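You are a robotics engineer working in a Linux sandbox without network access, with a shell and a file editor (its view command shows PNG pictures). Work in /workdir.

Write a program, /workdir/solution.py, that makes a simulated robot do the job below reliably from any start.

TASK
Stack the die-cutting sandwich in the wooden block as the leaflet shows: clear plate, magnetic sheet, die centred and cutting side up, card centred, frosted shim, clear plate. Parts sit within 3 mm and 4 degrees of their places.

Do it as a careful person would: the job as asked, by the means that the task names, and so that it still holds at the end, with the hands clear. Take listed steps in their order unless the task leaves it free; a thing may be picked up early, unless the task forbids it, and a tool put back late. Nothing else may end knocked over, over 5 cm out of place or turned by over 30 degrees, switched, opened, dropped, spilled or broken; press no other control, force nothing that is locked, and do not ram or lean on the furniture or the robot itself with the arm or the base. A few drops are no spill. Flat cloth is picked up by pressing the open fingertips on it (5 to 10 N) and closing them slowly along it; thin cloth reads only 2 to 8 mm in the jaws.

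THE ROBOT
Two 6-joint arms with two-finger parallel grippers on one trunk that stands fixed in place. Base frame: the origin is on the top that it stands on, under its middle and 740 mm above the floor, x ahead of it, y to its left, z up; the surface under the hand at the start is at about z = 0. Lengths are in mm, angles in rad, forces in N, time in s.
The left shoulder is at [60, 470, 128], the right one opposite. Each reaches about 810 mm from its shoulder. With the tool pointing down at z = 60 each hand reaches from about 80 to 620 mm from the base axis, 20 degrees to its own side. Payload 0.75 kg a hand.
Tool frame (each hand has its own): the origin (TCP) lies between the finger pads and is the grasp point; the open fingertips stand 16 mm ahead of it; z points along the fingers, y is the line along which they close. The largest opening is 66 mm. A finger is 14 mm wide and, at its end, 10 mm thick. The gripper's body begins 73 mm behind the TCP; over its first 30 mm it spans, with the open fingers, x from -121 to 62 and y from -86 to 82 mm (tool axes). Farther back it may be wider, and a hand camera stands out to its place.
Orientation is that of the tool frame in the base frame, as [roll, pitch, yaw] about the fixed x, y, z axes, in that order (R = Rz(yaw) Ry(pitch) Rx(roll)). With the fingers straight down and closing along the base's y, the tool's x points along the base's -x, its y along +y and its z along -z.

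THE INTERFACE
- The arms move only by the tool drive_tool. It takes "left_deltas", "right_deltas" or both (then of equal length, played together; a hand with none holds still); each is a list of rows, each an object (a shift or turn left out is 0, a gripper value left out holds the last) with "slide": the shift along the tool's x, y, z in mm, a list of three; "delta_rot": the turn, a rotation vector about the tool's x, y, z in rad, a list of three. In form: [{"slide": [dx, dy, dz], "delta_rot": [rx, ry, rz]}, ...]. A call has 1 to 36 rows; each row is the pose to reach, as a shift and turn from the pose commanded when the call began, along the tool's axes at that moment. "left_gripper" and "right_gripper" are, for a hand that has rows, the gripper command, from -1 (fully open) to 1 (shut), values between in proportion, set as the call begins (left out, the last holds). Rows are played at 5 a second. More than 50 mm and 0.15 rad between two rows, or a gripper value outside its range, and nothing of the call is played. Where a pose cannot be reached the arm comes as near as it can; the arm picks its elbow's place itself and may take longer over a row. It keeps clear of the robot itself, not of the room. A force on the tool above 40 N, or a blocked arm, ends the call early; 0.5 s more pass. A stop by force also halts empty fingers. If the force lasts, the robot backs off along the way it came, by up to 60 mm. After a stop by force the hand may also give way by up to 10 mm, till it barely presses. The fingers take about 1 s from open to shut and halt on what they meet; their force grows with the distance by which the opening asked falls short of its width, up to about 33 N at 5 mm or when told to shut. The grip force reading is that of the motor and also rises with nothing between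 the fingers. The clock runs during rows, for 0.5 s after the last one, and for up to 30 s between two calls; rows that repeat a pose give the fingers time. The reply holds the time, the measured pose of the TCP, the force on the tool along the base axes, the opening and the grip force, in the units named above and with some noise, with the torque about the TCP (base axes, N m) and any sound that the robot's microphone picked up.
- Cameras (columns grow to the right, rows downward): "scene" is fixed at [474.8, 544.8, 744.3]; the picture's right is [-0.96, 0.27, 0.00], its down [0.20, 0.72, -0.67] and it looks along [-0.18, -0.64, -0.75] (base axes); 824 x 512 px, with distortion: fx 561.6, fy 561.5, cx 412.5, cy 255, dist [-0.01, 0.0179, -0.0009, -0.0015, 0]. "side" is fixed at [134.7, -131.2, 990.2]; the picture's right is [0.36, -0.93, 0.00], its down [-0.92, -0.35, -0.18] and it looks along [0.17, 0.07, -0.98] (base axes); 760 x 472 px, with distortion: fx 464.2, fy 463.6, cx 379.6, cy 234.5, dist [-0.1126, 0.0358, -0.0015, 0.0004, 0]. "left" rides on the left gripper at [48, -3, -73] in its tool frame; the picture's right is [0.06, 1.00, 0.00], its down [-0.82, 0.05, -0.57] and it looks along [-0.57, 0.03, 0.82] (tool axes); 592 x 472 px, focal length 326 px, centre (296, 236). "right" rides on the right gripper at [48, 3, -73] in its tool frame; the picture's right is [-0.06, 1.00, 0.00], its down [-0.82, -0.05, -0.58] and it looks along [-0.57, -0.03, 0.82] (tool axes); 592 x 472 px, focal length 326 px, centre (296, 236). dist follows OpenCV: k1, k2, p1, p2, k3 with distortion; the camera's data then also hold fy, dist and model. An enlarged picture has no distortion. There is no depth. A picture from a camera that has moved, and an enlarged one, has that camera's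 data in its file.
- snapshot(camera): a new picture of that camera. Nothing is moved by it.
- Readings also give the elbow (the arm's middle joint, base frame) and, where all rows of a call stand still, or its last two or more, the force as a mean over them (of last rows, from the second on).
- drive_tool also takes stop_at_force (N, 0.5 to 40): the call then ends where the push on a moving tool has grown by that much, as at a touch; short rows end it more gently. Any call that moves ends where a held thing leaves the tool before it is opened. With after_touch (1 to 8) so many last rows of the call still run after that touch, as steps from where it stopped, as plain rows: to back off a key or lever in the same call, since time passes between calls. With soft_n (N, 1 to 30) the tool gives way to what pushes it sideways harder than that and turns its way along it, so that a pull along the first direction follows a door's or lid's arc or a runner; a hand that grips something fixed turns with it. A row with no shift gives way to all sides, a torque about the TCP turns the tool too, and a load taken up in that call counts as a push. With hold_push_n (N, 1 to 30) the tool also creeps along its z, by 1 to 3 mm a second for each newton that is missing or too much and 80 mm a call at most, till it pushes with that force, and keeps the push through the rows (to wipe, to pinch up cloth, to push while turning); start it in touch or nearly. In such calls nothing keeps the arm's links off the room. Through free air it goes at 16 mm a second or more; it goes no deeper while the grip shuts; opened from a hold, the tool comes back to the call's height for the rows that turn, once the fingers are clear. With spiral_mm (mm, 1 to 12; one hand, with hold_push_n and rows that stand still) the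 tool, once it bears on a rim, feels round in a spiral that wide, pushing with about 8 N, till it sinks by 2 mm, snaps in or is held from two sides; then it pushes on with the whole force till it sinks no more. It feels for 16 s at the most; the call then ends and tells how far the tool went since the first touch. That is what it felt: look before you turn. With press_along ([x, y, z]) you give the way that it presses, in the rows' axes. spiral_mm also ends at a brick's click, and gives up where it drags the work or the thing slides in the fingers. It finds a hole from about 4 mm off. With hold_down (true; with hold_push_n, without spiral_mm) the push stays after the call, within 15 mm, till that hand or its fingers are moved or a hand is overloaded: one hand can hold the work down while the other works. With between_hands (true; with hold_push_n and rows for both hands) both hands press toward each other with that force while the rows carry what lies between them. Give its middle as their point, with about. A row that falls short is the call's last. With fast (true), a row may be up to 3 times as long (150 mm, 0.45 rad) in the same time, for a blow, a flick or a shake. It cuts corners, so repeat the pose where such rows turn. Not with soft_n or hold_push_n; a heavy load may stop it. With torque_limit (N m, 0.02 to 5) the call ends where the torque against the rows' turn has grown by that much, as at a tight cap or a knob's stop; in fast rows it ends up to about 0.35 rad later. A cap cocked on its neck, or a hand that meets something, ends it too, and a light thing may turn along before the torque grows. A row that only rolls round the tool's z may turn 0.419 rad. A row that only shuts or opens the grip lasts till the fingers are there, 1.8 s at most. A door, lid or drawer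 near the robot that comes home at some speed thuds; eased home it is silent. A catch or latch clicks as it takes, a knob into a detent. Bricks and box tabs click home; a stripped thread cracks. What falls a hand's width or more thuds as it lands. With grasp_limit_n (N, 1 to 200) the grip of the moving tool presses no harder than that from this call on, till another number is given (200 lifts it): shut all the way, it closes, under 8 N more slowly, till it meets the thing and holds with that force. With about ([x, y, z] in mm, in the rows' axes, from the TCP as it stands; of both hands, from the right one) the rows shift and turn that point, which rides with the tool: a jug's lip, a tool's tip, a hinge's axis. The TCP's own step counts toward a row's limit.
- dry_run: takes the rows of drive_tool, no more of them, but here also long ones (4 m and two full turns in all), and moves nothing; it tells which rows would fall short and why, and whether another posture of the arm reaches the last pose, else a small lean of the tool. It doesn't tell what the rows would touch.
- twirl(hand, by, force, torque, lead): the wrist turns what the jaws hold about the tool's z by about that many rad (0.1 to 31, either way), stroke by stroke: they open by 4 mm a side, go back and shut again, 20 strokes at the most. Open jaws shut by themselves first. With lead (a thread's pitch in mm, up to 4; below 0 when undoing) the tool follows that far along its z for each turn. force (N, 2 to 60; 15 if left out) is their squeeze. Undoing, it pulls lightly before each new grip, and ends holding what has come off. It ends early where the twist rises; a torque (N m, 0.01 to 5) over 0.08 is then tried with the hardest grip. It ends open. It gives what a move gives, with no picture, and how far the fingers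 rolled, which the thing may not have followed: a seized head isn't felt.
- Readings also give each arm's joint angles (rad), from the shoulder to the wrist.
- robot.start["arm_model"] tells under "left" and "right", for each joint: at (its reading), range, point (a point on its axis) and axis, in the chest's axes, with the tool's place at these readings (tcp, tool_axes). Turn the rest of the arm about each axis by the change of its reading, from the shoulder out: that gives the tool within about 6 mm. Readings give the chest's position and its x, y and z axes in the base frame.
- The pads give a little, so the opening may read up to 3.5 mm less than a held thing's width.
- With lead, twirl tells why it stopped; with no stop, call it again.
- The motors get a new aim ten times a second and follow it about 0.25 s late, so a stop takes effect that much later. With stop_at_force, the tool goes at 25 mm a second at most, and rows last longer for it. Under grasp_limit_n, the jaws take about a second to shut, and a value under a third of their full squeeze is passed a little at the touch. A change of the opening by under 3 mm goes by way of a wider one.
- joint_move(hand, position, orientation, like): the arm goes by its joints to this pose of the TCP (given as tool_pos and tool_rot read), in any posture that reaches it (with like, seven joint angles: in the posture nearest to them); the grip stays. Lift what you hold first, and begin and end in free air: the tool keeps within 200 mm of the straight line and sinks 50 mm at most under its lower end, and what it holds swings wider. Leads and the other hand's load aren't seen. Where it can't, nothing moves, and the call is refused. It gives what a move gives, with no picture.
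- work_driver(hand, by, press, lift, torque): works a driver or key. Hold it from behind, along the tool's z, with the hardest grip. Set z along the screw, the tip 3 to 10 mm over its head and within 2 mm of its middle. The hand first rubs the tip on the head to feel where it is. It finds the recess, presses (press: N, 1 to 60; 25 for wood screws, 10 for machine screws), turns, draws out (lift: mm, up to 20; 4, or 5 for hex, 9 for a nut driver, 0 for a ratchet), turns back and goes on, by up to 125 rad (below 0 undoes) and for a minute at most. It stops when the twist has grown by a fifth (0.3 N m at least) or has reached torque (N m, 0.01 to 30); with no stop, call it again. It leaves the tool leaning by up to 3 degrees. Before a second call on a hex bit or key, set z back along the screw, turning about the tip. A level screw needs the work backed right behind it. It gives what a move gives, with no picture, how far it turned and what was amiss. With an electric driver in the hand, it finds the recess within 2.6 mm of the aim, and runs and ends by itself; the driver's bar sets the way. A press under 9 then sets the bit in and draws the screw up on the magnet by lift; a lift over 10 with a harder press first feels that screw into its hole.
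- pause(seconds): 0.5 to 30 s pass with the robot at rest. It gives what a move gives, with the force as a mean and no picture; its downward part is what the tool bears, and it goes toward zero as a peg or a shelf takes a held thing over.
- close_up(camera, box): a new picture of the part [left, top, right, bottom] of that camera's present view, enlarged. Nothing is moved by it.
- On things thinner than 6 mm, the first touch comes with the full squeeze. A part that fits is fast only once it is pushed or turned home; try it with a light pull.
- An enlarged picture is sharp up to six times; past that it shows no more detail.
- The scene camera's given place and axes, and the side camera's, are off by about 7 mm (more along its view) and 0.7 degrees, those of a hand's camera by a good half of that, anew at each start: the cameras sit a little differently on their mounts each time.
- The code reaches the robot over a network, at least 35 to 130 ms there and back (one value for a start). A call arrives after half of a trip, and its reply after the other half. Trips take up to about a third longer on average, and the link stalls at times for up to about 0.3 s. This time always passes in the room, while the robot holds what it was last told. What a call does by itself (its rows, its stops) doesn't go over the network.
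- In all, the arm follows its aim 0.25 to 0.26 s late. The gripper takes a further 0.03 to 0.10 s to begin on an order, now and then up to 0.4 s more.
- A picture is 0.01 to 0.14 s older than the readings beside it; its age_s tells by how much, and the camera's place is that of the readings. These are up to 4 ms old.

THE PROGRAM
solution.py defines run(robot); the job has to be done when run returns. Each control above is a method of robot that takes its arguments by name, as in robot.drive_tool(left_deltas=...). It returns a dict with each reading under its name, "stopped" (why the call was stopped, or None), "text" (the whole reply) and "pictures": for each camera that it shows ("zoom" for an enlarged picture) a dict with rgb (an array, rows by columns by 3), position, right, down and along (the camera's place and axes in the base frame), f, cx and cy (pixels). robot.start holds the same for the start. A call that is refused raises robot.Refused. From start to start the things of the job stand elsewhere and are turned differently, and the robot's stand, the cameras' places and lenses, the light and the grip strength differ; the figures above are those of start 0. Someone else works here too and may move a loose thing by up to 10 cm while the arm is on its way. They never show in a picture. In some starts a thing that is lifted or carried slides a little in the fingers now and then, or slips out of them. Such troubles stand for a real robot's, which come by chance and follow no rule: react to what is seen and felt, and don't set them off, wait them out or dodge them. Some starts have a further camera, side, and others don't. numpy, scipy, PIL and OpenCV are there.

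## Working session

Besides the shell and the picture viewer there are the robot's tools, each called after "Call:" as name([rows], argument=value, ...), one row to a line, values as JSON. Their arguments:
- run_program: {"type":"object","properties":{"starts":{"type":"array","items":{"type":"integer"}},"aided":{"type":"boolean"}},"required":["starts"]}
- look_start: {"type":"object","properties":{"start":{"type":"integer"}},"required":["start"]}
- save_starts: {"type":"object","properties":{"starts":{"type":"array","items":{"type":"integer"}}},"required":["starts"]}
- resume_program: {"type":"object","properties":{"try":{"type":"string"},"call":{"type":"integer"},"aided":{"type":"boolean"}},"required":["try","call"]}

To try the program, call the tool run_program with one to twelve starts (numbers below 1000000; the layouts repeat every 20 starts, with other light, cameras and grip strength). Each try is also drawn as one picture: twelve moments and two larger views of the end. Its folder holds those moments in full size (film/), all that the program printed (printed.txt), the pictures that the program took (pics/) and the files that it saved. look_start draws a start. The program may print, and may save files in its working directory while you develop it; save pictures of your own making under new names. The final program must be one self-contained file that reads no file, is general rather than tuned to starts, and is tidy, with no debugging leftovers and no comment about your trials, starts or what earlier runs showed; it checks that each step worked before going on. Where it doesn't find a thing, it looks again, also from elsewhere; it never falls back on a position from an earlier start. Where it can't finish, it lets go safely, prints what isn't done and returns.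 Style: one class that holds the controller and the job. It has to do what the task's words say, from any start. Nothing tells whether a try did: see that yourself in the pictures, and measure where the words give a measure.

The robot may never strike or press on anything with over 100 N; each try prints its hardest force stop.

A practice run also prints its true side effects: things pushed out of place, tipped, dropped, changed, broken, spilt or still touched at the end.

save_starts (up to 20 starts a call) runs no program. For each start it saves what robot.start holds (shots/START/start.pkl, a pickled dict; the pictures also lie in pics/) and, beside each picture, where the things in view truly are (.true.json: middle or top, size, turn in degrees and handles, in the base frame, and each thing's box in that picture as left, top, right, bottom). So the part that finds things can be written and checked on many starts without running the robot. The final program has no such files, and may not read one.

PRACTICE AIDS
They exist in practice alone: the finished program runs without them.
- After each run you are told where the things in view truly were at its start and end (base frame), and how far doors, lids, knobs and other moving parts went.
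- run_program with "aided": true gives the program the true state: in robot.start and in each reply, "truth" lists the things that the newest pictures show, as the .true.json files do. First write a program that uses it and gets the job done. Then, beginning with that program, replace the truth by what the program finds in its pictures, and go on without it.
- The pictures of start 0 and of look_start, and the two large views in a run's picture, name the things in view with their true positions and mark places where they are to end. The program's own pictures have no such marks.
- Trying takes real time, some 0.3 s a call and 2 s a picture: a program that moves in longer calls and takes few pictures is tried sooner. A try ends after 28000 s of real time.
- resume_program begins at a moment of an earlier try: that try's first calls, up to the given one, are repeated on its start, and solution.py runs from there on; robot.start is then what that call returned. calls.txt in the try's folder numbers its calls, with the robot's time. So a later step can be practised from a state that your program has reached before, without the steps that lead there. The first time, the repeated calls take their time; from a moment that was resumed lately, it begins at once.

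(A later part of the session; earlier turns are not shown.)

```bash
cd /workdir; ls; cat build.sh exp.sh; wc -l geo.py vis.py head.py arms.py tail.py harness.py; cat geo.py
```

```text
an1.py
an10.py
an11.py
an12.py
an13.py
an14.py
an15.py
an16.py
an17.py
an18.py
an19.py
an2.py
an20.py
an3.py
an4.py
an5.py
an6.py
an7.py
an8.py
an9.py
arms.py
arms_v3.py
arms_v4.py
arms_v5.py
arms_v6.py
arms_v7.py
build.sh
core.py
dev.py
die.py
drop.py
drop2.py
e1.py
e2.py
e3.py
e4.py
e5.py
e6.py
e7.py
e8.py
e9.py
exp.sh
exp2.py
exp3.py
exp4.py
exp_common.py
geo.py
geo_v5.py
geo_v6.py
grid.py
h2.py
harness.py
head.py
head_v3.py
head_v4.py
head_v5.py
head_v6.py
head_v7.py
job.py
job_v1.py
job_v2.py
lib.py
mk.sh
mont.py
off.py
pics
rep.py
resume.sh
runs
shots
sm.sh
solution.py
start0
stop_die.py
t1.py
t10.py
t11.py
t12.py
t13.py
t14.py
t15.py
t16.py
t17.py
t18.py
t19.py
t2.py
t20.py
t21.py
t22.py
t23.py
t24.py
t25.py
t26.py
t27.py
t28.py
t29.py
t3.py
t30.py
t31.py
t32.py
t33.py
t34.py
t35.py
t36.py
t37.py
t38.py
t39.py
t4.py
t40.py
t41.py
t42.py
t43.py
t44.py
t45.py
t46.py
t47.py
t48.py
t49.py
t5.py
t50.py
t51.py
t52.py
t6.py
t7.py
t8.py
t9.py
tail.py
tail_v3.py
tail_v4.py
tail_v5.py
tail_v6.py
tail_v7.py
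tmp
tr.sh
vis.py
vis_v2.py
vis_v3.py
vis_v4.py
vis_v5.py
vis_v6.py
vis_v7.py
#!/bin/bash
cd /workdir; cat head.py arms.py tail.py > job.py; cat geo.py vis.py job.py ${1-harness.py} > solution.py; python -c "import ast;ast.parse(open('solution.py').read())"; wc -l solution.py
#!/bin/bash
cd /workdir; cat head.py arms.py tail.py > job.py; cat geo.py vis.py job.py harness.py $1 > solution.py; python -c "import ast;ast.parse(open('solution.py').read())"
  223 geo.py
  405 vis.py
   62 head.py
  234 arms.py
  548 tail.py
  129 harness.py
 1601 total
import functools
import itertools

import cv2
import numpy as np
from scipy.optimize import linprog
from scipy.signal import fftconvolve
from scipy.spatial.transform import Rotation

HANDS = ("left", "right")
JOINTS = [0, 1, 3, 4, 5, 6]
DOWN = np.diag([-1.0, 1.0, -1.0])
TIP_IN_TOOL = (3.0, 0.0, 16.0)
FULL_GAP = 66.0
MAT_COLOUR = np.array([70, 125, 92])
FINGER_OUTLINE = np.array([[10.9, 15.0, -30], [4.9, 1.9, 0], [4.9, -0.15, 0], [-4.9, -0.15, 0], [-23.1, 5.0, -50]])


def turn(w):
    return Rotation.from_rotvec(w).as_matrix()


def frame(R=np.eye(3), p=(0, 0, 0)):
    T = np.eye(4)
    T[:3, :3], T[:3, 3] = R, p
    return T


def shift(x=0.0, y=0.0, z=0.0):
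    return frame(p=(x, y, z))


def level(x, y, z, yaw):
    return frame(turn([0, 0, yaw]), (x, y, z))


def inverse(T):
    return frame(T[:3, :3].T, -T[:3, :3].T @ T[:3, 3])


def carry(T, points):
    return np.asarray(points) @ T[:3, :3].T + T[:3, 3]


def yaw_of(T):
    return np.arctan2(T[1, 0], T[0, 0])


def wrap(angle, period=2 * np.pi):
    return (angle + period / 2) % period - period / 2


def unit(v):
    return v / np.maximum(np.linalg.norm(v, axis=-1, keepdims=True), 1e-9)


def twist(A, B):
    """Shift and turn, along the common axes, that lead from pose A to pose B."""
    return np.r_[B[:3, 3] - A[:3, 3], Rotation.from_matrix(B[:3, :3] @ A[:3, :3].T).as_rotvec()]


def nudged(T, step):
    return frame(turn(step[3:]) @ T[:3, :3], T[:3, 3] + step[:3])


def ramp(value, none, full):
    return np.clip((value - none) / (full - none), 0, 1)


def camera_frame(pic):
    u, _, vt = np.linalg.svd(np.c_[pic["right"], pic["down"], pic["along"]])
    return frame(u @ vt, pic["position"])


def pixels(pic, points):
    """Picture places of points given in the camera's frame."""
    return points[..., :2] / np.maximum(points[..., 2:], 1.0) * pic["f"] + (pic["cx"], pic["cy"])


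def sample(image, uv):
    uv = (uv - 0.5).astype(np.float32)
    return cv2.remap(image, uv[..., 0], uv[..., 1], cv2.INTER_LINEAR, borderMode=cv2.BORDER_REPLICATE)


def mat_colour(rgb):
    r, g, b = cv2.split(rgb.astype(np.float32) + 4)
    green = (g > 1.3 * r) & (g > 1.04 * b) & (g > 40)
    return np.median(rgb[green], axis=0) if green.sum() > 500 else MAT_COLOUR


def mat_mask(rgb):
    """Where the mat shows, whatever the camera's colour cast."""
    r, g, b = cv2.split((cv2.GaussianBlur(rgb.astype(np.float32), (0, 0), 1.0) + 4) * MAT_COLOUR / mat_colour(rgb))
    return (g > 1.12 * r) & (g > 1.08 * b) & (g > 25) & (g - b > 0.3 * (g - r))


def grid_marks(pic, sigma=1.3):
    """Points on the mat's printed lines: their rays, the normals of their lines' planes of sight, their contrast."""
    mat = cv2.morphologyEx(mat_mask(pic["rgb"]).astype(np.uint8), cv2.MORPH_CLOSE, np.ones((3, 3)))
    mat = cv2.erode(mat, np.ones((7, 7)), borderValue=0) > 0
    grey = np.log(pic["rgb"].astype(np.float32) @ np.float32([0.4, 0.4, 0.2]) + 10)
    x = np.arange(-6.0, 7.0)
    g0 = np.exp(-x * x / 2 / sigma ** 2)
    g0 /= g0.sum()
    g1, g2 = x * g0 / sigma ** 2, (x * x - x * x @ g0) * g0 / sigma ** 4
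    gx, gy, xx, yy, xy = (cv2.sepFilter2D(grey, -1, a, b) for a, b in ((g1, g0), (g0, g1), (g2, g0), (g0, g2), (g1, g1)))
    spread = np.hypot((xx - yy) / 2, xy)
    across, along = spread - (xx + yy) / 2, -spread - (xx + yy) / 2
    weight = np.maximum(across, 0) ** 2
    angle = 0.5 * np.arctan2(*(cv2.GaussianBlur(weight * m, (0, 0), 1.5) for m in (-2 * xy, yy - xx)))
    nx, ny = np.cos(angle), np.sin(angle)
    crest = (gx * nx + gy * ny) / np.maximum(across, 1e-6)
    on = mat & (across > 0.003) & (np.abs(along) < 0.4 * across) & (np.abs(crest) < 0.6)
    v, u = np.nonzero(on)
    nx, ny, crest = nx[on], ny[on], crest[on]
    rays = np.c_[(u + 0.5 + crest * nx - pic["cx"]) / pic["f"], (v + 0.5 + crest * ny - pic["cy"]) / pic["f"], np.ones(len(u))]
    return rays, unit(np.cross(rays, np.c_[-ny, nx, np.zeros(len(u))])), across[on]


def camera_on_grid(pic, guess):
    """The camera's pose over the mat's 10 mm grid (every fifth line bold) that is nearest to the guess, or None."""
    rays, planes, contrast = grid_marks(pic)
    if len(rays) < 400:
        return None
    trust = np.minimum(contrast / np.percentile(contrast, 80), 1.0)
    R = guess[:3, :3]
    for scale in (0.15, 0.1, 0.06, 0.04, 0.03, 0.03, 0.02, 0.02):
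        normals = planes @ R.T
        axis = np.argmax(np.abs(normals[:, :2]), axis=1)
        runs = np.eye(3)[1 - axis]
        miss, J = (normals * runs).sum(1), np.cross(normals, runs)
        w = trust / (1 + (miss / scale) ** 2) ** 2
        R = turn(-np.linalg.solve(J.T @ (J * w[:, None]) + 1e-3 * np.eye(3), J.T @ (w * miss))) @ R
    keep = (np.abs(miss) < 0.1) & (unit(rays @ R.T)[:, 2] < -0.3)
    rays, axis, trust, contrast = rays[keep], axis[keep], trust[keep], contrast[keep]
    if np.bincount(axis, minlength=2).min() < 80:
        return None
    each = np.arange(len(axis))
    w = trust * unit(rays @ R.T)[:, 2] ** 4
    turns = turn(np.mgrid[-6:7, -6:7, -4:5].reshape(3, -1).T * 0.012) @ R
    heights, slopes = guess[2, 3] + np.arange(-22, 22, 0.5), np.arange(-400, 401) / 200
    counts = [np.bincount(np.rint(np.clip(-200 * d[each, axis] / d[:, 2], -400, 400)).astype(int) + 400 + 801 * axis, w, 1602)
              for d in (rays @ each_turn.T for each_turn in turns)]
    waves = np.reshape(counts, (-1, 2, 801)) @ np.exp(0.2j * np.pi * np.outer(slopes, heights))
    k, best = np.unravel_index(np.argmax(np.abs(waves).sum(1)), (len(turns), len(heights)))
    p, R = np.r_[-np.angle(waves[k, :, best]) * 5 / np.pi, heights[best]], turns[k]
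    for scale in (2, 1.5, 1.5, 1, 1, 1, 0.7, 0.7, 0.7, 0.7):
        d = rays @ R.T
        reach = -p[2] / d[:, 2]
        place = p[axis] + d[each, axis] * reach
        pull = np.eye(3)[axis] - np.outer(d[each, axis] / d[:, 2], (0, 0, 1))
        mm_per_px = np.linalg.norm((pull @ R)[:, :2], axis=1) * reach / pic["f"]
        miss = wrap(place, 10) / mm_per_px
        J = np.c_[pull, np.cross(d * reach[:, None], pull)] / mm_per_px[:, None]
        w = trust / (1 + (miss / scale) ** 2) ** 2
        step = -np.linalg.solve(J.T @ (J * w[:, None]) + np.diag([1e-3] * 3 + [10.0] * 3), J.T @ (w * miss))
        p, R = p + step[:3], turn(step[3:]) @ R
    fits = np.abs(miss) < 0.8
    if fits.mean() < 0.72:
        return None
    line, ink = np.round(place / 10).astype(int), np.log(contrast * mm_per_px)
    for i in (0, 1):
        own = fits & (axis == i)
        ids, counts = np.unique(line[own], return_counts=True)
        ids, counts = ids[counts >= 8], counts[counts >= 8]
        if len(ids) < 4:
            return None
        bold = np.array([np.median(ink[own & (line == k)]) for k in ids])
        bold -= [np.median(bold[np.abs(ids - k) <= 3]) for k in ids]
        votes = np.bincount(ids % 5, bold * np.sqrt(5 * counts / counts.sum()), minlength=5)
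        clear = votes.max() - np.sort(votes)[-2] > 0.5
        p[i] = guess[i, 3] + wrap(p[i] - 10 * np.argmax(votes) - guess[i, 3], 50 if clear else 10)
    return frame(R, p)


def finger_edges(gap):
    """Points on both fingers' outlines in the tip frame, with the outline's direction there."""
    points, runs = [], []
    for side in (-1, 1):
        corners = (FINGER_OUTLINE + (0, gap / 2, 0)) * (1, side, 1)
        for i, count in ((0, 16), (2, 8), (3, 16)):
            points.append(corners[i] + np.outer(np.linspace(0.12, 0.88, count), corners[i + 1] - corners[i]))
            runs.append(np.tile(-side * unit(corners[i + 1] - corners[i]), (count, 1)))
    return np.vstack(points), np.vstack(runs)


def camera_on_hand(pic, nominal, gap):
    """The camera's pose in the tip frame, from where it sees the fingers, or None."""
    points, runs = finger_edges(gap)
    green = pic["rgb"][..., 1].astype(np.float32)

    def outline(step):
        T = inverse(nudged(nominal, step))
        uv = pixels(pic, carry(T, points))
        t = unit(pixels(pic, carry(T, points + 0.1 * runs)) - uv)
        return uv, np.c_[t[:, 1], -t[:, 0]]

    def slopes(step):
        return np.array([outline(step + 1e-4 * e)[0] - outline(step)[0] for e in np.eye(6)]) / 1e-4

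    step = np.zeros(6)
    uv, normal = outline(step)
    tries = np.mgrid[-11:12, -11:12, -11:12].reshape(3, -1).T * 1.2
    moved = uv + np.einsum("ki,inj->knj", tries, slopes(step)[:3])
    soft = cv2.GaussianBlur(np.log(green + 10), (0, 0), 2)
    score = np.clip(sample(soft, moved + 4 * normal) - sample(soft, moved - 4 * normal), -0.5, 0.6).mean(1)
    step[:3] = tries[np.argmax(score - 2e-4 * (tries ** 2).sum(1))]
    sharp = cv2.GaussianBlur(green, (0, 0), 0.7)
    prior = np.diag(np.array([4, 4, 4, 0.005, 0.005, 0.005]) ** -2.0)
    for span in (12, 6, 3, 2, 2):
        uv, normal = outline(step)
        offsets = np.arange(-span - 1, span + 1.01, 0.125)
        profile = sample(sharp, uv[:, None] + normal[:, None] * offsets[:, None])
        rise = profile[:, 16:] - profile[:, :-16]
        miss = offsets[8:-8][rise.argmax(1)]
        J = (slopes(step) * normal).sum(2).T
        change = np.zeros(6)
        for _ in range(4):
            w = (rise.max(1) > 8) / (1 + ((miss - J @ change) / (0.4 * span)) ** 2) / 0.16
            change = np.linalg.solve(J.T @ (J * w[:, None]) + prior, J.T @ (w * miss) - prior @ step)
        step += change
    fits = (rise.max(1) > 8) & (np.abs(miss) < 0.8)
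    return nudged(nominal, step) if fits.mean() > 0.8 else None
```

```bash
cd /workdir; cat vis.py
```

```text
SIZE = {"plate": (152, 56, 3), "magnet": (152, 56, 1), "die": (42, 42, 2), "card": (76, 52, 1), "shim": (152, 56, 1),
        "block": (190, 84, 43)}
BLOCK_BOXES = [((-95, -42, 0), (95, 42, 16)), ((-76, -21, 16), (76, 21, 26)),
               ((76.8, -37.8, 16), (90.8, 37.8, 43)), ((61, 28.8, 16), (76.8, 37.8, 43))]
BLOCK_EDGES = [((63, 37.8, 43), (89, 37.8, 43)), ((90.8, 1, 43), (90.8, 36, 43)), ((63, 31.8, 43), (78, 31.8, 43)),
               ((79.8, 1, 43), (79.8, 30, 43)), ((61, 33, 43), (61, 37, 43)), ((61, 37.8, 20), (61, 37.8, 41)),
               ((90.8, 37.8, 20), (90.8, 37.8, 41))]
MIRRORS = np.array([(1, 1, 1), (-1, 1, 1), (1, -1, 1), (-1, -1, 1)])
MAT_HALF = np.array([150, 310, 4.5])
RISER = 8.0
DIE_DISC = np.hypot(*np.mgrid[-24:25, -24:25]) < 24.5


def boxes(kind, pose, margin=0.0):
    """The solid parts of a thing, each as the pose of its middle and its half size."""
    if kind == "block":
        corners = {tuple(np.sort(np.array(box) * m, axis=0).ravel()) for box in BLOCK_BOXES for m in MIRRORS}
        corners = [np.reshape(c, (2, 3)) for c in corners]
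    else:
        corners = [np.array([(-0.5, -0.5, 0), (0.5, 0.5, 1)]) * SIZE[kind]]
    return [(pose @ shift(*c.mean(0)), (c[1] - c[0]) / 2 + margin) for c in corners]


def risers(kind, home):
    """The small blocks on which a part lies at first."""
    apart, length, width = {"die": (0, 22, 22), "card": (20, 8, 32)}.get(kind, (45, 10, 36))
    return [(home @ shift(side * apart, 0, -RISER / 2), np.array([length, width, RISER]) / 2) for side in (-1, 1)]


def crossing(solid, start, way):
    """At which multiples of their ways some lines enter and leave a solid."""
    pose, half = solid
    start, way = carry(inverse(pose), start), way @ pose[:3, :3] + 1e-9
    a, b = (-half - start) / way, (half - start) / way
    return np.minimum(a, b).max(-1), np.maximum(a, b).min(-1)


def heights(solids, points, margin=0.0):
    """The height of the highest solid, or else of the table, within a margin round each point's plumb line."""
    top = np.full(points.shape[:-1], -2 * MAT_HALF[2])
    for pose, half in solids:
        enter, leave = crossing((pose, half + (margin, margin, 0)), points * (1, 1, 0), np.array([0, 0, 1.0]))
        top = np.where(enter < leave, np.maximum(top, leave), top)
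    return top


def resting(kind, pose, solids):
    """The pose in which a thing comes to lie when it is let down on the solids at this place."""
    flat = level(*pose[:2, 3], 0, yaw_of(pose))
    if kind == "block":
        return flat
    points = np.mgrid[-1:1:31j, -1:1:15j, 0:1].reshape(3, -1).T * (np.array(SIZE[kind]) / 2 - 1.5)
    points = points[np.linalg.norm(points, axis=1) < (20 if kind == "die" else np.inf)]
    dx, dy, z = linprog([0, 0, 1], -(points + (0, 0, 1)), -heights(solids, carry(flat, points)), bounds=(None, None)).x
    return flat @ frame(turn([np.arctan(dy), -np.arctan(dx), 0]), (0, 0, z))


def outline(kind, eye):
    """Points on the edges of a thing as seen from eye (its own frame), with the edges' directions."""
    length, width, height = SIZE[kind]
    if kind == "die":
        radial = np.array([(np.cos(angle), np.sin(angle), 0) for angle in np.arange(24) * np.pi / 12])
        return length / 2 * radial + (0, 0, 1), np.cross(radial, (0, 0, 1))
    u, v = length / 2, width / 2
    lines = [((1, v, height), (u - 6, v, height), 3.0), ((u, v - 6, height), (u, 0.75, height), 1.5)]
    if kind == "block":
        lines = [(a, b, 2.0) for a, b in BLOCK_EDGES]
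    points, runs = [], []
    for (a, b, pitch), m in itertools.product(lines, MIRRORS):
        way = np.subtract(b, a)
        points.append(np.linspace(a, b, int(np.linalg.norm(way) / pitch) + 1) * m)
        runs.append(np.tile(-unit(way) * m * m.prod(), (len(points[-1]), 1)))
    points, runs = np.vstack(points), np.vstack(runs)
    if kind != "block":
        points[(np.cross(runs, (0, 0, 1)) * (eye - points)).sum(1) > 0, 2] = 0
    return points, runs


def in_sight(pic, points, solids=()):
    """Which points lie in the picture, hidden neither by the solids nor by the fingers."""
    seen = carry(inverse(pic["pose"]), points)
    uv = pixels(pic, seen)
    clear = (seen[:, 2] > 20) & (uv > 3).all(1) & (uv < np.subtract(pic["rgb"].shape[1::-1], 3)).all(1)
    for solid in solids:
        enter, leave = crossing(solid, pic["pose"][:3, 3], points - pic["pose"][:3, 3])
        clear &= (enter >= leave) | (leave > 1)
    for side in (-1, 1) if "mount" in pic else ():
        rim = carry(inverse(pic["mount"]), (FINGER_OUTLINE + (0, pic["gap"] / 2, 0)) * (1, side, 1))
        walls = side * unit(np.cross(rim[[0, 2, 3]], rim[[1, 3, 4]]))
        clear &= (unit(seen) @ walls.T).max(1) > 0.015
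    return clear


def tones(pic):
    """Lightness, redness and blueness of each pixel, as logarithms relative to the mat's colour."""
    if "tones" not in pic:
        usual = mat_colour(pic.get("whole", pic["rgb"]))
        r, g, b = cv2.split(np.log((cv2.GaussianBlur(pic["rgb"].astype(np.float32), (0, 0), 0.8) + 3) / np.float32(usual + 3)))
        pic["tones"] = cv2.merge([g, r - g, b - g])
    return pic["tones"]


def likeness(kind, tone):
    """How much, from 0 to 1, these tones look like a thing of this kind."""
    light, red, blue = np.moveaxis(tone, -1, 0)
    if kind == "block":
        return ramp(red - blue, 0.25, 0.8) * ramp(red, 0.2, 0.45)
    if kind == "card":
        return ramp(blue - 0.5 * red, 0.08, 0.2) * ramp(red, 0.45, 0.25) * ramp(light, -0.7, -0.3)
    if kind == "magnet":
        return ramp(red, 0.15, 0.4) * ramp(light, -0.2, -0.55) * ramp(blue, -0.05, 0.1)
    if kind == "plate":
        return ramp(red + blue, -0.1, 0.4)
    return ramp(red, 0.15, 0.35) * ramp(blue, -0.02, 0.1) * ramp(light, *((-0.3, 0.1) if kind == "shim" else (-0.8, -0.4)))


def band_passed(image):
    return cv2.GaussianBlur(image, (0, 0), 0.7) - cv2.GaussianBlur(image, (0, 0), 3.0)


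@functools.cache
def die_pattern(yaw):
    """The die's scallops and snowflake, one arm of which lies along y before the turn, at a pixel to the millimetre."""
    places = (np.arange(-34, 35)[:, None] + 1j * np.arange(-34, 35)) * np.exp(-1j * yaw)
    arm, lobe = (np.abs(places) * np.exp(1j * np.abs(wrap(np.angle(places) - np.pi / 2, np.pi / count))) for count in (3, 9))
    branch = (arm - 8.4) * np.exp(-0.84j)
    slot = np.minimum(np.abs(arm - np.clip(arm.real, 0, 14.4)), np.abs(branch - np.clip(branch.real, 0, 4.9))) - 1.14
    inside = np.maximum(3.25 - np.abs(lobe - 17.45), 17.8 - np.abs(places))
    pattern = band_passed(np.float32(ramp(np.minimum(slot, inside), -0.5, 0.5)))[10:-10, 10:-10] * DIE_DISC
    return pattern / np.linalg.norm(pattern)


def die_patch(pic, pose, span):
    """The fine detail of the picture's tones, laid on the plane of a die's face."""
    places = np.mgrid[-span:span + 1, -span:span + 1, 1.2:2][..., 0].transpose(1, 2, 0)
    return band_passed(sample(tones(pic), pixels(pic, carry(inverse(pic["pose"]) @ pose, places))))


def die_near(pic, pose, radius, turns):
    """How much of the die's pattern some blend of the tones explains at best in the plane of a pose, and at which pose."""
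    detail = die_patch(pic, pose, radius + 24).transpose(2, 0, 1)[None]
    yaws = (np.arange(turns) / turns - 0.5) * np.pi / 3
    spread = fftconvolve(detail * detail.swapaxes(0, 1), np.float32(DIE_DISC)[None, None], "valid", (2, 3)).transpose(2, 3, 0, 1)
    met = fftconvolve(detail, np.array([die_pattern(yaw) for yaw in yaws])[:, None], "valid", (2, 3)).transpose(2, 3, 1, 0)
    scores = (met * np.linalg.solve(spread + 0.5 * np.eye(3), met)).sum(2)
    x, y, k = np.unravel_index(np.argmax(scores), scores.shape)
    return scores.max(), pose @ level(x - radius, y - radius, 0, yaws[k])


def fit_die(pics, pose, reach):
    """As fit, but by the die's pattern."""
    pose, free = die_near(pics[0], pose, int(reach[0]), 12)[1], np.eye(6)[np.nonzero(reach)] * (1, 1, 1, 0.05, 0.05, 0.05)
    pattern, step = die_pattern(0.0)[DIE_DISC], np.zeros(len(free))

    def misfit(change):
        patches = [die_patch(pic, pose @ nudged(np.eye(4), (step + change) @ free), 24)[DIE_DISC] for pic in pics]
        return np.concatenate([pattern - A @ np.linalg.solve(A.T @ A + 0.5 * np.eye(3), A.T @ pattern) for A in patches])

    for _ in range(10):
        J = np.array([misfit(0.2 * e) - misfit(-0.2 * e) for e in np.eye(len(free))]).T / 0.4
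        step -= np.clip(np.linalg.solve(J.T @ J + 1e-4 * np.eye(len(free)), J.T @ misfit(0)), -2, 2)
    explained = max(1 - (misfit(0) ** 2).sum() / len(pics), 0)
    return pose @ nudged(np.eye(4), step @ free), (np.sqrt(explained) - 0.3) / 0.55


def edge_strength(pic, kind, uv, normal, offsets, veiled):
    """How much of an edge of this kind of thing lies at each offset (pixels, outward) from each place."""
    def across(image, gap):
        places = [uv[:, None] + normal[:, None] * (offsets + side * gap)[:, None] for side in (-1, 1)]
        along = np.c_[-normal[:, 1], normal[:, 0]][:, None]
        return [sum(sample(image, p + k * along) for k in (-1.5, 0, 1.5)) / 3 for p in places]

    if "soft" not in pic:
        pic["soft"] = cv2.GaussianBlur(pic["rgb"].astype(np.float32), (0, 0), 0.8)
    if veiled:
        light, red, _ = np.moveaxis(np.subtract(*across(cv2.GaussianBlur(tones(pic), (0, 0), 1.0), 1.5)), -1, 0)
        return np.maximum(-red, 0) * (np.abs(light) < 0.08) / 0.012
    if kind == "plate":
        inner, outer = across(tones(pic), 1.5)
        wide = np.mean([np.subtract(*across(tones(pic), gap))[..., 2] for gap in (3.0, 4.5, 6.0)], axis=0)
        bluer = (inner - outer)[..., 2] * np.clip(0.1 + wide / 0.06, 0.1, 1) / 0.04
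        dimmer = np.minimum((outer - inner)[..., 0] / 0.1, 1.5) * ramp(outer[..., 0], 0.2, 0.4) * ramp(inner[..., 0], -0.05, 0.1)
        return np.maximum(np.maximum(bluer, dimmer), 0)
    inner, outer = across(tones(pic), 2.5)
    belongs = 1.0 if kind == "block" else 0.15 + 0.85 * likeness(kind, inner)
    inner, outer = across(pic["soft"], 1.0)
    return belongs * np.linalg.norm(inner - outer, axis=-1) / 22


def fit(pics, kind, pose, reach, solids=(), veiled=False, either_side=False):
    """The pose, within reach (shift and turn along the thing's own axes), at which its edges meet the pictures' best,
    and the share of the edges in sight that do so."""
    if kind == "die":
        return fit_die(pics, pose, reach)
    reach, free = np.array(reach, float), np.nonzero(reach)[0]
    rng = np.random.default_rng(0)

    def placed(step):
        return pose @ nudged(np.eye(4), step)

    def observe(step, span, pitch):
        rows, T = [], placed(step)
        for pic in pics:
            view = inverse(pic["pose"]) @ T
            points, runs = outline(kind, inverse(view)[:3, 3])
            keep = in_sight(pic, carry(T, points), list(solids) + (boxes(kind, T, -0.3) if kind == "block" else []))
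            points, runs = points[keep], runs[keep]
            uv = pixels(pic, carry(view, points))
            t = unit(pixels(pic, carry(view, points + 0.1 * runs)) - uv)
            normal = np.c_[-t[:, 1], t[:, 0]]
            J = np.array([((pixels(pic, carry(inverse(pic["pose"]) @ placed(step + 1e-4 * e), points)) - uv) * normal).sum(1) / 1e-4
                          for e in np.eye(6)[free]]).T
            if kind == "plate":
                rim = np.abs(((pixels(pic, carry(view, points + (0, 0, 3))) - uv) * normal).sum(1, keepdims=True))
                uv = uv + normal * np.clip(1.1 - 0.2 * rim, 0, 1)  # a narrow rim blurs outward
            if keep.any():
                rows.append((edge_strength(pic, kind, uv, normal, np.arange(-span, span + 0.01, pitch), veiled), J, np.rint(runs[:, 0])))
        return [np.concatenate(column) for column in zip(*rows)] if sum(len(row[1]) for row in rows) >= 20 else None

    step = np.zeros(6)
    for share in (1.0, 0.25):
        seen = observe(step, 90, 1.0)
        if seen is None:
            return pose, 0.0
        strength, J, _ = seen
        strength = np.tanh(strength / 1.5)
        tries = rng.uniform(-1, 1, (12000, len(free))) * reach[free] * share
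        for blur, scatter in ((2.0, 0.1), (1.2, 0.04), (0.6, 0.015), (0.3, 0.0)):
            table = cv2.GaussianBlur(strength, (0, 1), blur)
            at = np.clip(np.rint(tries @ J.T).astype(int) + 90, 0, 180)
            score = table[np.arange(len(J)), at].mean(1) - 0.02 * (((tries + step[free]) / reach[free]) ** 2).mean(1)
            best = tries[np.argsort(-score)[:150]]
            tries = np.vstack([best, np.repeat(best, 20, 0) + rng.normal(0, scatter, (3000, len(free))) * reach[free] * share])
        step[free] += best[0]
    prior = np.diag(reach[free] ** -2.0)
    for span in (3.0, 2.5, 2.0, 2.0):
        seen = observe(step, span, 0.125)
        if seen is None:
            return pose, 0.0
        strength, J, side = seen
        miss, peak = strength.argmax(1) * 0.125 - span, np.tanh(strength.max(1) / 1.5)
        peak[np.abs(miss) > span - 0.1] = 0
        change = np.zeros(len(free))
        for _ in range(5):
            w = peak ** 2 / (1 + ((miss - J @ change) / (0.3 * span)) ** 2) ** 2
            change = np.linalg.solve(J.T @ (J * w[:, None]) + prior, J.T @ (w * miss) - prior @ step[free])
        step[free] += change
    met = (peak > 0.3) & (np.abs(miss - J @ change) < (1.6 if kind == "plate" else 1.2))
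    groups = [side == 0, side != 0] if either_side or kind in ("block", "plate") else [side == 0, side > 0, side < 0]
    return placed(step), min(met[group].sum() / max(group.sum(), 10) for group in groups)


def flattened(pic, middle, radius, z, solids=(), pitch=2.0):
    """The picture's tones laid on a level square, which of them are in sight, and their places."""
    axis = np.arange(-radius, radius + 0.1, pitch)
    places = np.dstack([*np.meshgrid(middle[0] + axis, middle[1] + axis), np.full((len(axis),) * 2, z)])
    seen = in_sight(pic, places.reshape(-1, 3), solids).reshape(places.shape[:2])
    return sample(tones(pic), pixels(pic, carry(inverse(pic["pose"]), places))), seen, places


def is_green(tone):
    return (np.abs(tone) < (0.9, 0.25, 0.18)).all(-1)


def mat_pose(pic, middle):
    """The middle and turn of the mat, or None."""
    tone, seen, places = flattened(pic, middle, 560, 0.0)
    _, labels, stats, _ = cv2.connectedComponentsWithStats(cv2.morphologyEx(np.uint8(seen & is_green(tone)), cv2.MORPH_OPEN, np.ones((3, 3))))
    mat = (labels > 0) & (stats[labels, -1] > 1500)
    if mat.sum() < 10000:
        return None
    centre, _, angle = cv2.minAreaRect(np.float32(places[mat, :2]))
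    return level(*centre, 0, wrap(np.radians(angle), np.pi / 2))


def grid_repeat(pic):
    """The shift, by whole bold squares of the grid, that brings the green in a picture best within the mat's outline."""
    tone, seen, places = flattened(pic, np.zeros(2), 520, 0.0, pitch=5.0)
    green, places = is_green(tone)[seen], places[seen]
    steps = np.mgrid[-100:101:50, -200:201:50, 0:1].reshape(3, -1).T
    return min(steps, key=lambda step: (green != (np.abs(places + step) < MAT_HALF).all(1)).sum())


def search(pic, kind, middle, radius, z, solids=()):
    """The likeliest level poses of a thing within radius of a place, each with its score."""
    height = SIZE[kind][2]
    tone, seen, places = flattened(pic, middle, radius + SIZE[kind][0] / 2 + 10, z + height / 2, solids)
    like = likeness(kind, tone)
    if kind == "plate":
        seen &= cv2.erode(((np.abs(tone[..., 1]) < 0.42) & (np.abs(tone[..., 2]) < 0.22)).astype(np.uint8), np.ones((3, 3))) > 0
        like = 3 * (like - 0.2)
    like, seen = (like * seen).astype(np.float32), seen.astype(np.float32)
    sight = np.r_[middle[:2], z] - pic["pose"][:3, 3]
    cube = np.array(list(itertools.product((-1, 1), repeat=3)))
    yaws, scores = np.arange(0, np.pi, np.pi / 30)[:1 if kind == "die" else None], []
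    half_span = int(0.3 * SIZE[kind][0] + (26 if kind == "block" else 10))
    for yaw in yaws:
        shape = np.zeros((2 * half_span + 1,) * 2, np.uint8)
        for pose, half in boxes(kind, level(0, 0, -height / 2, yaw)):
            corners = carry(pose, outline(kind, sight)[0] - (0, 0, 1) if kind == "die" else cube * half)
            corners = (corners - np.outer(corners[:, 2] / sight[2], sight))[:, :2] / 2 + half_span
            cv2.fillConvexPoly(shape, cv2.convexHull(np.int32(corners * 16)), 1, shift=4)
        ring = np.float32(cv2.dilate(shape, np.ones((9, 9))) - shape)
        inside = np.float32(shape - cv2.erode(shape, np.ones((9, 9))) if kind in ("block", "plate") else shape)
        within, around, known = (cv2.filter2D(image, -1, k / k.sum(), borderType=cv2.BORDER_CONSTANT)
                                 for image, k in ((like, inside), (like, ring), (seen, ring)))
        scores.append(within - np.maximum(around, 0) / np.maximum(known, 0.5))
    best, turned = np.max(scores, 0), yaws[np.argmax(scores, 0)]
    best[np.linalg.norm(places[..., :2] - middle[:2], axis=-1) > radius] = -1
    found = []
    for _ in range(4):
        at = np.unravel_index(np.argmax(best), best.shape)
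        found.append((best[at], level(*places[at][:2], z, turned[at])))
        best[np.linalg.norm(places - places[at], axis=-1) < 50] = -1
    return found


def edge_tables(pic, kind):
    """For 24 outward directions, how much of an edge of this kind of thing lies at each place along and across them."""
    if kind not in pic:
        centre, steps = np.array([pic["cx"], pic["cy"]]), np.arange(-390, 390)
        normals = [np.array([np.cos(angle), np.sin(angle)]) for angle in np.arange(24) * np.pi / 12]
        tables = [edge_strength(pic, kind, centre + np.outer(steps[::3], (-n[1], n[0])), np.tile(n, (260, 1)), steps, False) for n in normals]
        pic[kind] = np.uint8(255 * np.tanh(np.float32(tables) / 1.5))
    return pic[kind]


def hunt(pics, kind, middle, radius, solids, screens, allowed):
    """The likeliest poses, level or leaning, of a part that has fallen within radius of a place, the best first."""
    rng, span = np.random.default_rng(0), radius + 100
    grid = np.mgrid[-span:span:3, -span:span:3, 1:66:8].transpose(1, 2, 3, 0) + (*middle[:2], 0)
    relief = heights(solids, grid[:, :, 0], -1.0)
    in_view = [in_sight(pic, grid.reshape(-1, 3), screens).reshape(grid.shape[:3]) for pic in pics]
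    half = np.array(SIZE[kind]) / 2
    under = np.mgrid[-1:1:11j, -1:1:5j, 0:1].reshape(3, -1).T * half
    points, runs = (column[::4] for column in outline(kind, (0, 0, 1000)))

    def placed(states, own):
        return np.float32(own) @ np.float32(Rotation.from_euler("xyz", states[:, 3:]).as_matrix()).transpose(0, 2, 1) + np.float32(states[:, None, :3])

    def cells(places):
        return tuple(np.clip(np.rint((places[..., i] - grid[0, 0, 0, i]) / pitch).astype(int), 0, grid.shape[i] - 1) for i, pitch in enumerate((3, 3, 8)))

    def gaps(states):
        places = placed(states, under)
        return places[..., 2] - relief[cells(places)[:2]]

    def score(states, blur):
        places, total = placed(states, np.vstack([points, points + runs])), 0.0
        for pic, visible in zip(pics, in_view):
            uv, ahead = np.split(pixels(pic, carry(inverse(pic["pose"]), places)) - (pic["cx"], pic["cy"]), 2, axis=1)
            k = np.rint(np.arctan2((ahead - uv)[..., 0], (uv - ahead)[..., 1]) * 12 / np.pi).astype(int) % 24
            turned = (uv[..., 0] + 1j * uv[..., 1]) * np.exp(-1j * np.pi / 12 * np.arange(24))[k] + 390.5 + 391.5j
            table = cv2.dilate(edge_tables(pic, kind).reshape(-1, 780), np.ones((1, 2 * int(blur) + 1)))
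            table = cv2.GaussianBlur(table, (0, 1), blur).reshape(24, 260, 780)
            met = table[k, np.clip(turned.imag / 3, 0, 259).astype(int), np.clip(turned.real, 0, 779).astype(int)]
            total += np.where(visible[cells(places[:, :len(points)])], met, 64).mean(1) / 255
        return total / len(pics) - 0.02 * np.clip(np.abs(gaps(states).min(1)) - 3, 0, 6)

    states = rng.uniform(-1, 1, (int(2.5 * radius ** 2) + 4000, 6)) * (radius, radius, 0, 0, 0, np.pi / 2) + (*middle[:2], 0, 0, 0, 0)
    for softness in np.geomspace(12, 0.5, 14):
        gap = gaps(states)
        weight = np.exp((gap.min(1, keepdims=True) - gap) / softness)
        support = weight @ under[:, :2] / weight.sum(1, keepdims=True)
        states[:, [4, 3]] += np.clip(2 * softness * support / half[:2] ** 2 * (-1, 1), -0.25, 0.25)
    states[:, 2] -= gaps(states).min(1)
    states = np.vstack([states, (states * (1, 1, 0, 0, 0, 1))[states[:, 2] > 1][::3]])
    states = states[np.argsort(-score(states, 5.0))]
    states = states[np.sort(np.unique(np.floor(states / (14, 14, 14, 9, 9, 0.3)), axis=0, return_index=True)[1])[:200]]
    for blur in (4.0, 4.0, 3.0, 3.0, 2.0, 2.0, 2.0, 1.5, 1.5, 1.0, 1.0, 1.0):
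        steps = rng.normal(0, 0.7 * blur, (len(states), 40, 6)) * (rng.random((len(states), 40, 6)) < 0.6)
        steps[:, 0] = 0
        tries = states[:, None] + steps / (1, 1, 1.5, half[1], 1.5 * half[0], half[0])
        scores = score(tries.reshape(-1, 6), blur).reshape(-1, 40)
        states = tries[np.arange(len(tries)), scores.argmax(1)]
    found = []
    for i in np.argsort(-scores.max(1)):
        pose = frame(Rotation.from_euler("xyz", states[i, 3:]).as_matrix(), states[i, :3])
        if allowed(pose) and all(np.linalg.norm(twist(pose, other)[:3]) > 8 for _, other in found):
            found.append((scores[i].max(), pose))
    return found[:4]


def hunt_die(pic, middle, radius, screens):
    """The likeliest poses, level or leaning, of the die within radius of a place, each with its score."""
    eye = pic["pose"][:3, 3]
    tilts = [turn(angle * np.array([np.cos(way), np.sin(way), 0])) for angle, count in ((0, 1), (0.4, 6), (0.8, 12))
             for way in np.arange(count) * 2 * np.pi / count]
    spots = [pose[:3, 3] for _, pose in search(pic, "die", middle, radius, 14, screens)[:2] + [die_near(pic, level(*middle[:2], 14, 0), radius, 6)]]
    return [max((die_near(pic, frame(tilt, spot + (eye - spot) * (z - 14) / (eye[2] - 14)), 8, 6) for z in (2, 16, 30) for tilt in tilts),
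                key=lambda option: option[0]) for spot in spots]


def rim_shows(pic, seat):
    """Whether a clear plate lies in this seat on the shim: its far rim then shows as a dim bluish band past the shim's end."""
    places = np.mgrid[66:81:0.25, -18:19:2, 3:4][..., 0].transpose(1, 2, 0)
    if (inverse(seat) @ pic["pose"])[0, 3] > 0:
        places = places * (-1, 1, 1)
    places = carry(seat, places)
    profile = sample(tones(pic), pixels(pic, carry(inverse(pic["pose"]), places))).mean(1)
    light, red, blue = (profile - profile[0]).T
    band = 66 + np.nonzero((blue > -0.08) & (light + 2 * red < -0.25))[0] / 4
    return in_sight(pic, places.reshape(-1, 3)).mean() > 0.9 and len(band) >= 4 and abs(band[-1] - 76) < 2.3
```

```bash
cd /workdir; cat head.py
```

```text
STACK = ("lower plate", "magnet", "die", "card", "shim", "upper plate")
SEAT = dict(zip(STACK, (26, 29, 30, 32, 33, 34)))
GRIP_DEPTH = dict(zip(STACK, (7.0, 7.0, 5.5, 6.5, 7.0, 6.0)))
SQUEEZE = 20
RELEASE_GAP = 3.0
CARRY_HEIGHT = 64.0
WRIST_TO_TIP = 216.0
PATIENCE = 260
HALF_TURN = level(0, 0, 0, np.pi)


def kind_of(name):
    return name.split()[-1]


def offset(pose, place):
    """Shift and turn, along a place's own axes, from it to the pose of a symmetric thing."""
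    pose = inverse(place) @ pose
    return twist(np.eye(4), pose if pose[0, 0] > 0 else pose @ HALF_TURN)


def near(pose, place, across, up=np.inf, tilt=np.inf):
    off = offset(pose, place)
    return np.hypot(*off[:2]) < across and abs(off[2]) < up and np.hypot(*off[3:5]) < tilt


def grip_on(along, lean, spin):
    """The tip frame in a part's frame, with the fingertips' lowest corners level with its underside."""
    return frame(turn([0, 0, spin]) @ turn([0, -lean, 0]) @ DOWN, (along, 0, 4.9 * abs(np.sin(lean))))


def hand_points(width, opening):
    """Points on the underside of the hand (tip frame), with the jaws anywhere from this width to so much wider."""
    fingers = [(x, side * (width / 2 + y), -up) for up in (0, 4, 9, 16, 26, 40) for side in (-1, 1)
               for x in np.linspace(-4.9 - 0.364 * up, 4.9 + 0.2 * up, 3) for y in np.linspace(0, opening / 2 + 1.9 + 0.437 * up, 4)]
    return np.vstack([fingers, np.mgrid[-121:62:20j, -86:86:20j, -79:-78].reshape(3, -1).T])


class Sandwich:
    def __init__(self, robot):
        self.robot = robot
        self.state = robot.start
        self.first = robot.start["pictures"]
        self.model = robot.start["arm_model"]
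        self.chest = np.array(robot.start["chest position"], float)
        self.base = shift(z=-2 * MAT_HALF[2])
        self.bias = {h: np.zeros(6) for h in HANDS}
        self.aim = {h: self.rest_aim(h) for h in HANDS}
        self.error = {h: np.zeros(6) for h in HANDS}
        self.nominal = {h: inverse(self.read(h)) @ camera_frame(self.first[h]) for h in HANDS}
        self.mount, self.swing_middle, self.parked, self.anchored = {}, {}, set(), set()
        self.poses, self.homes, self.taken_from = {}, {}, {}
        self.placings = dict.fromkeys(STACK, 0)
        self.doubted, self.just_seen, self.unsure = set(), set(), []
        self.shaken, self.patience = False, PATIENCE
        self.hand = self.held = self.hold = None

    def note(self, *words):
        pass
```

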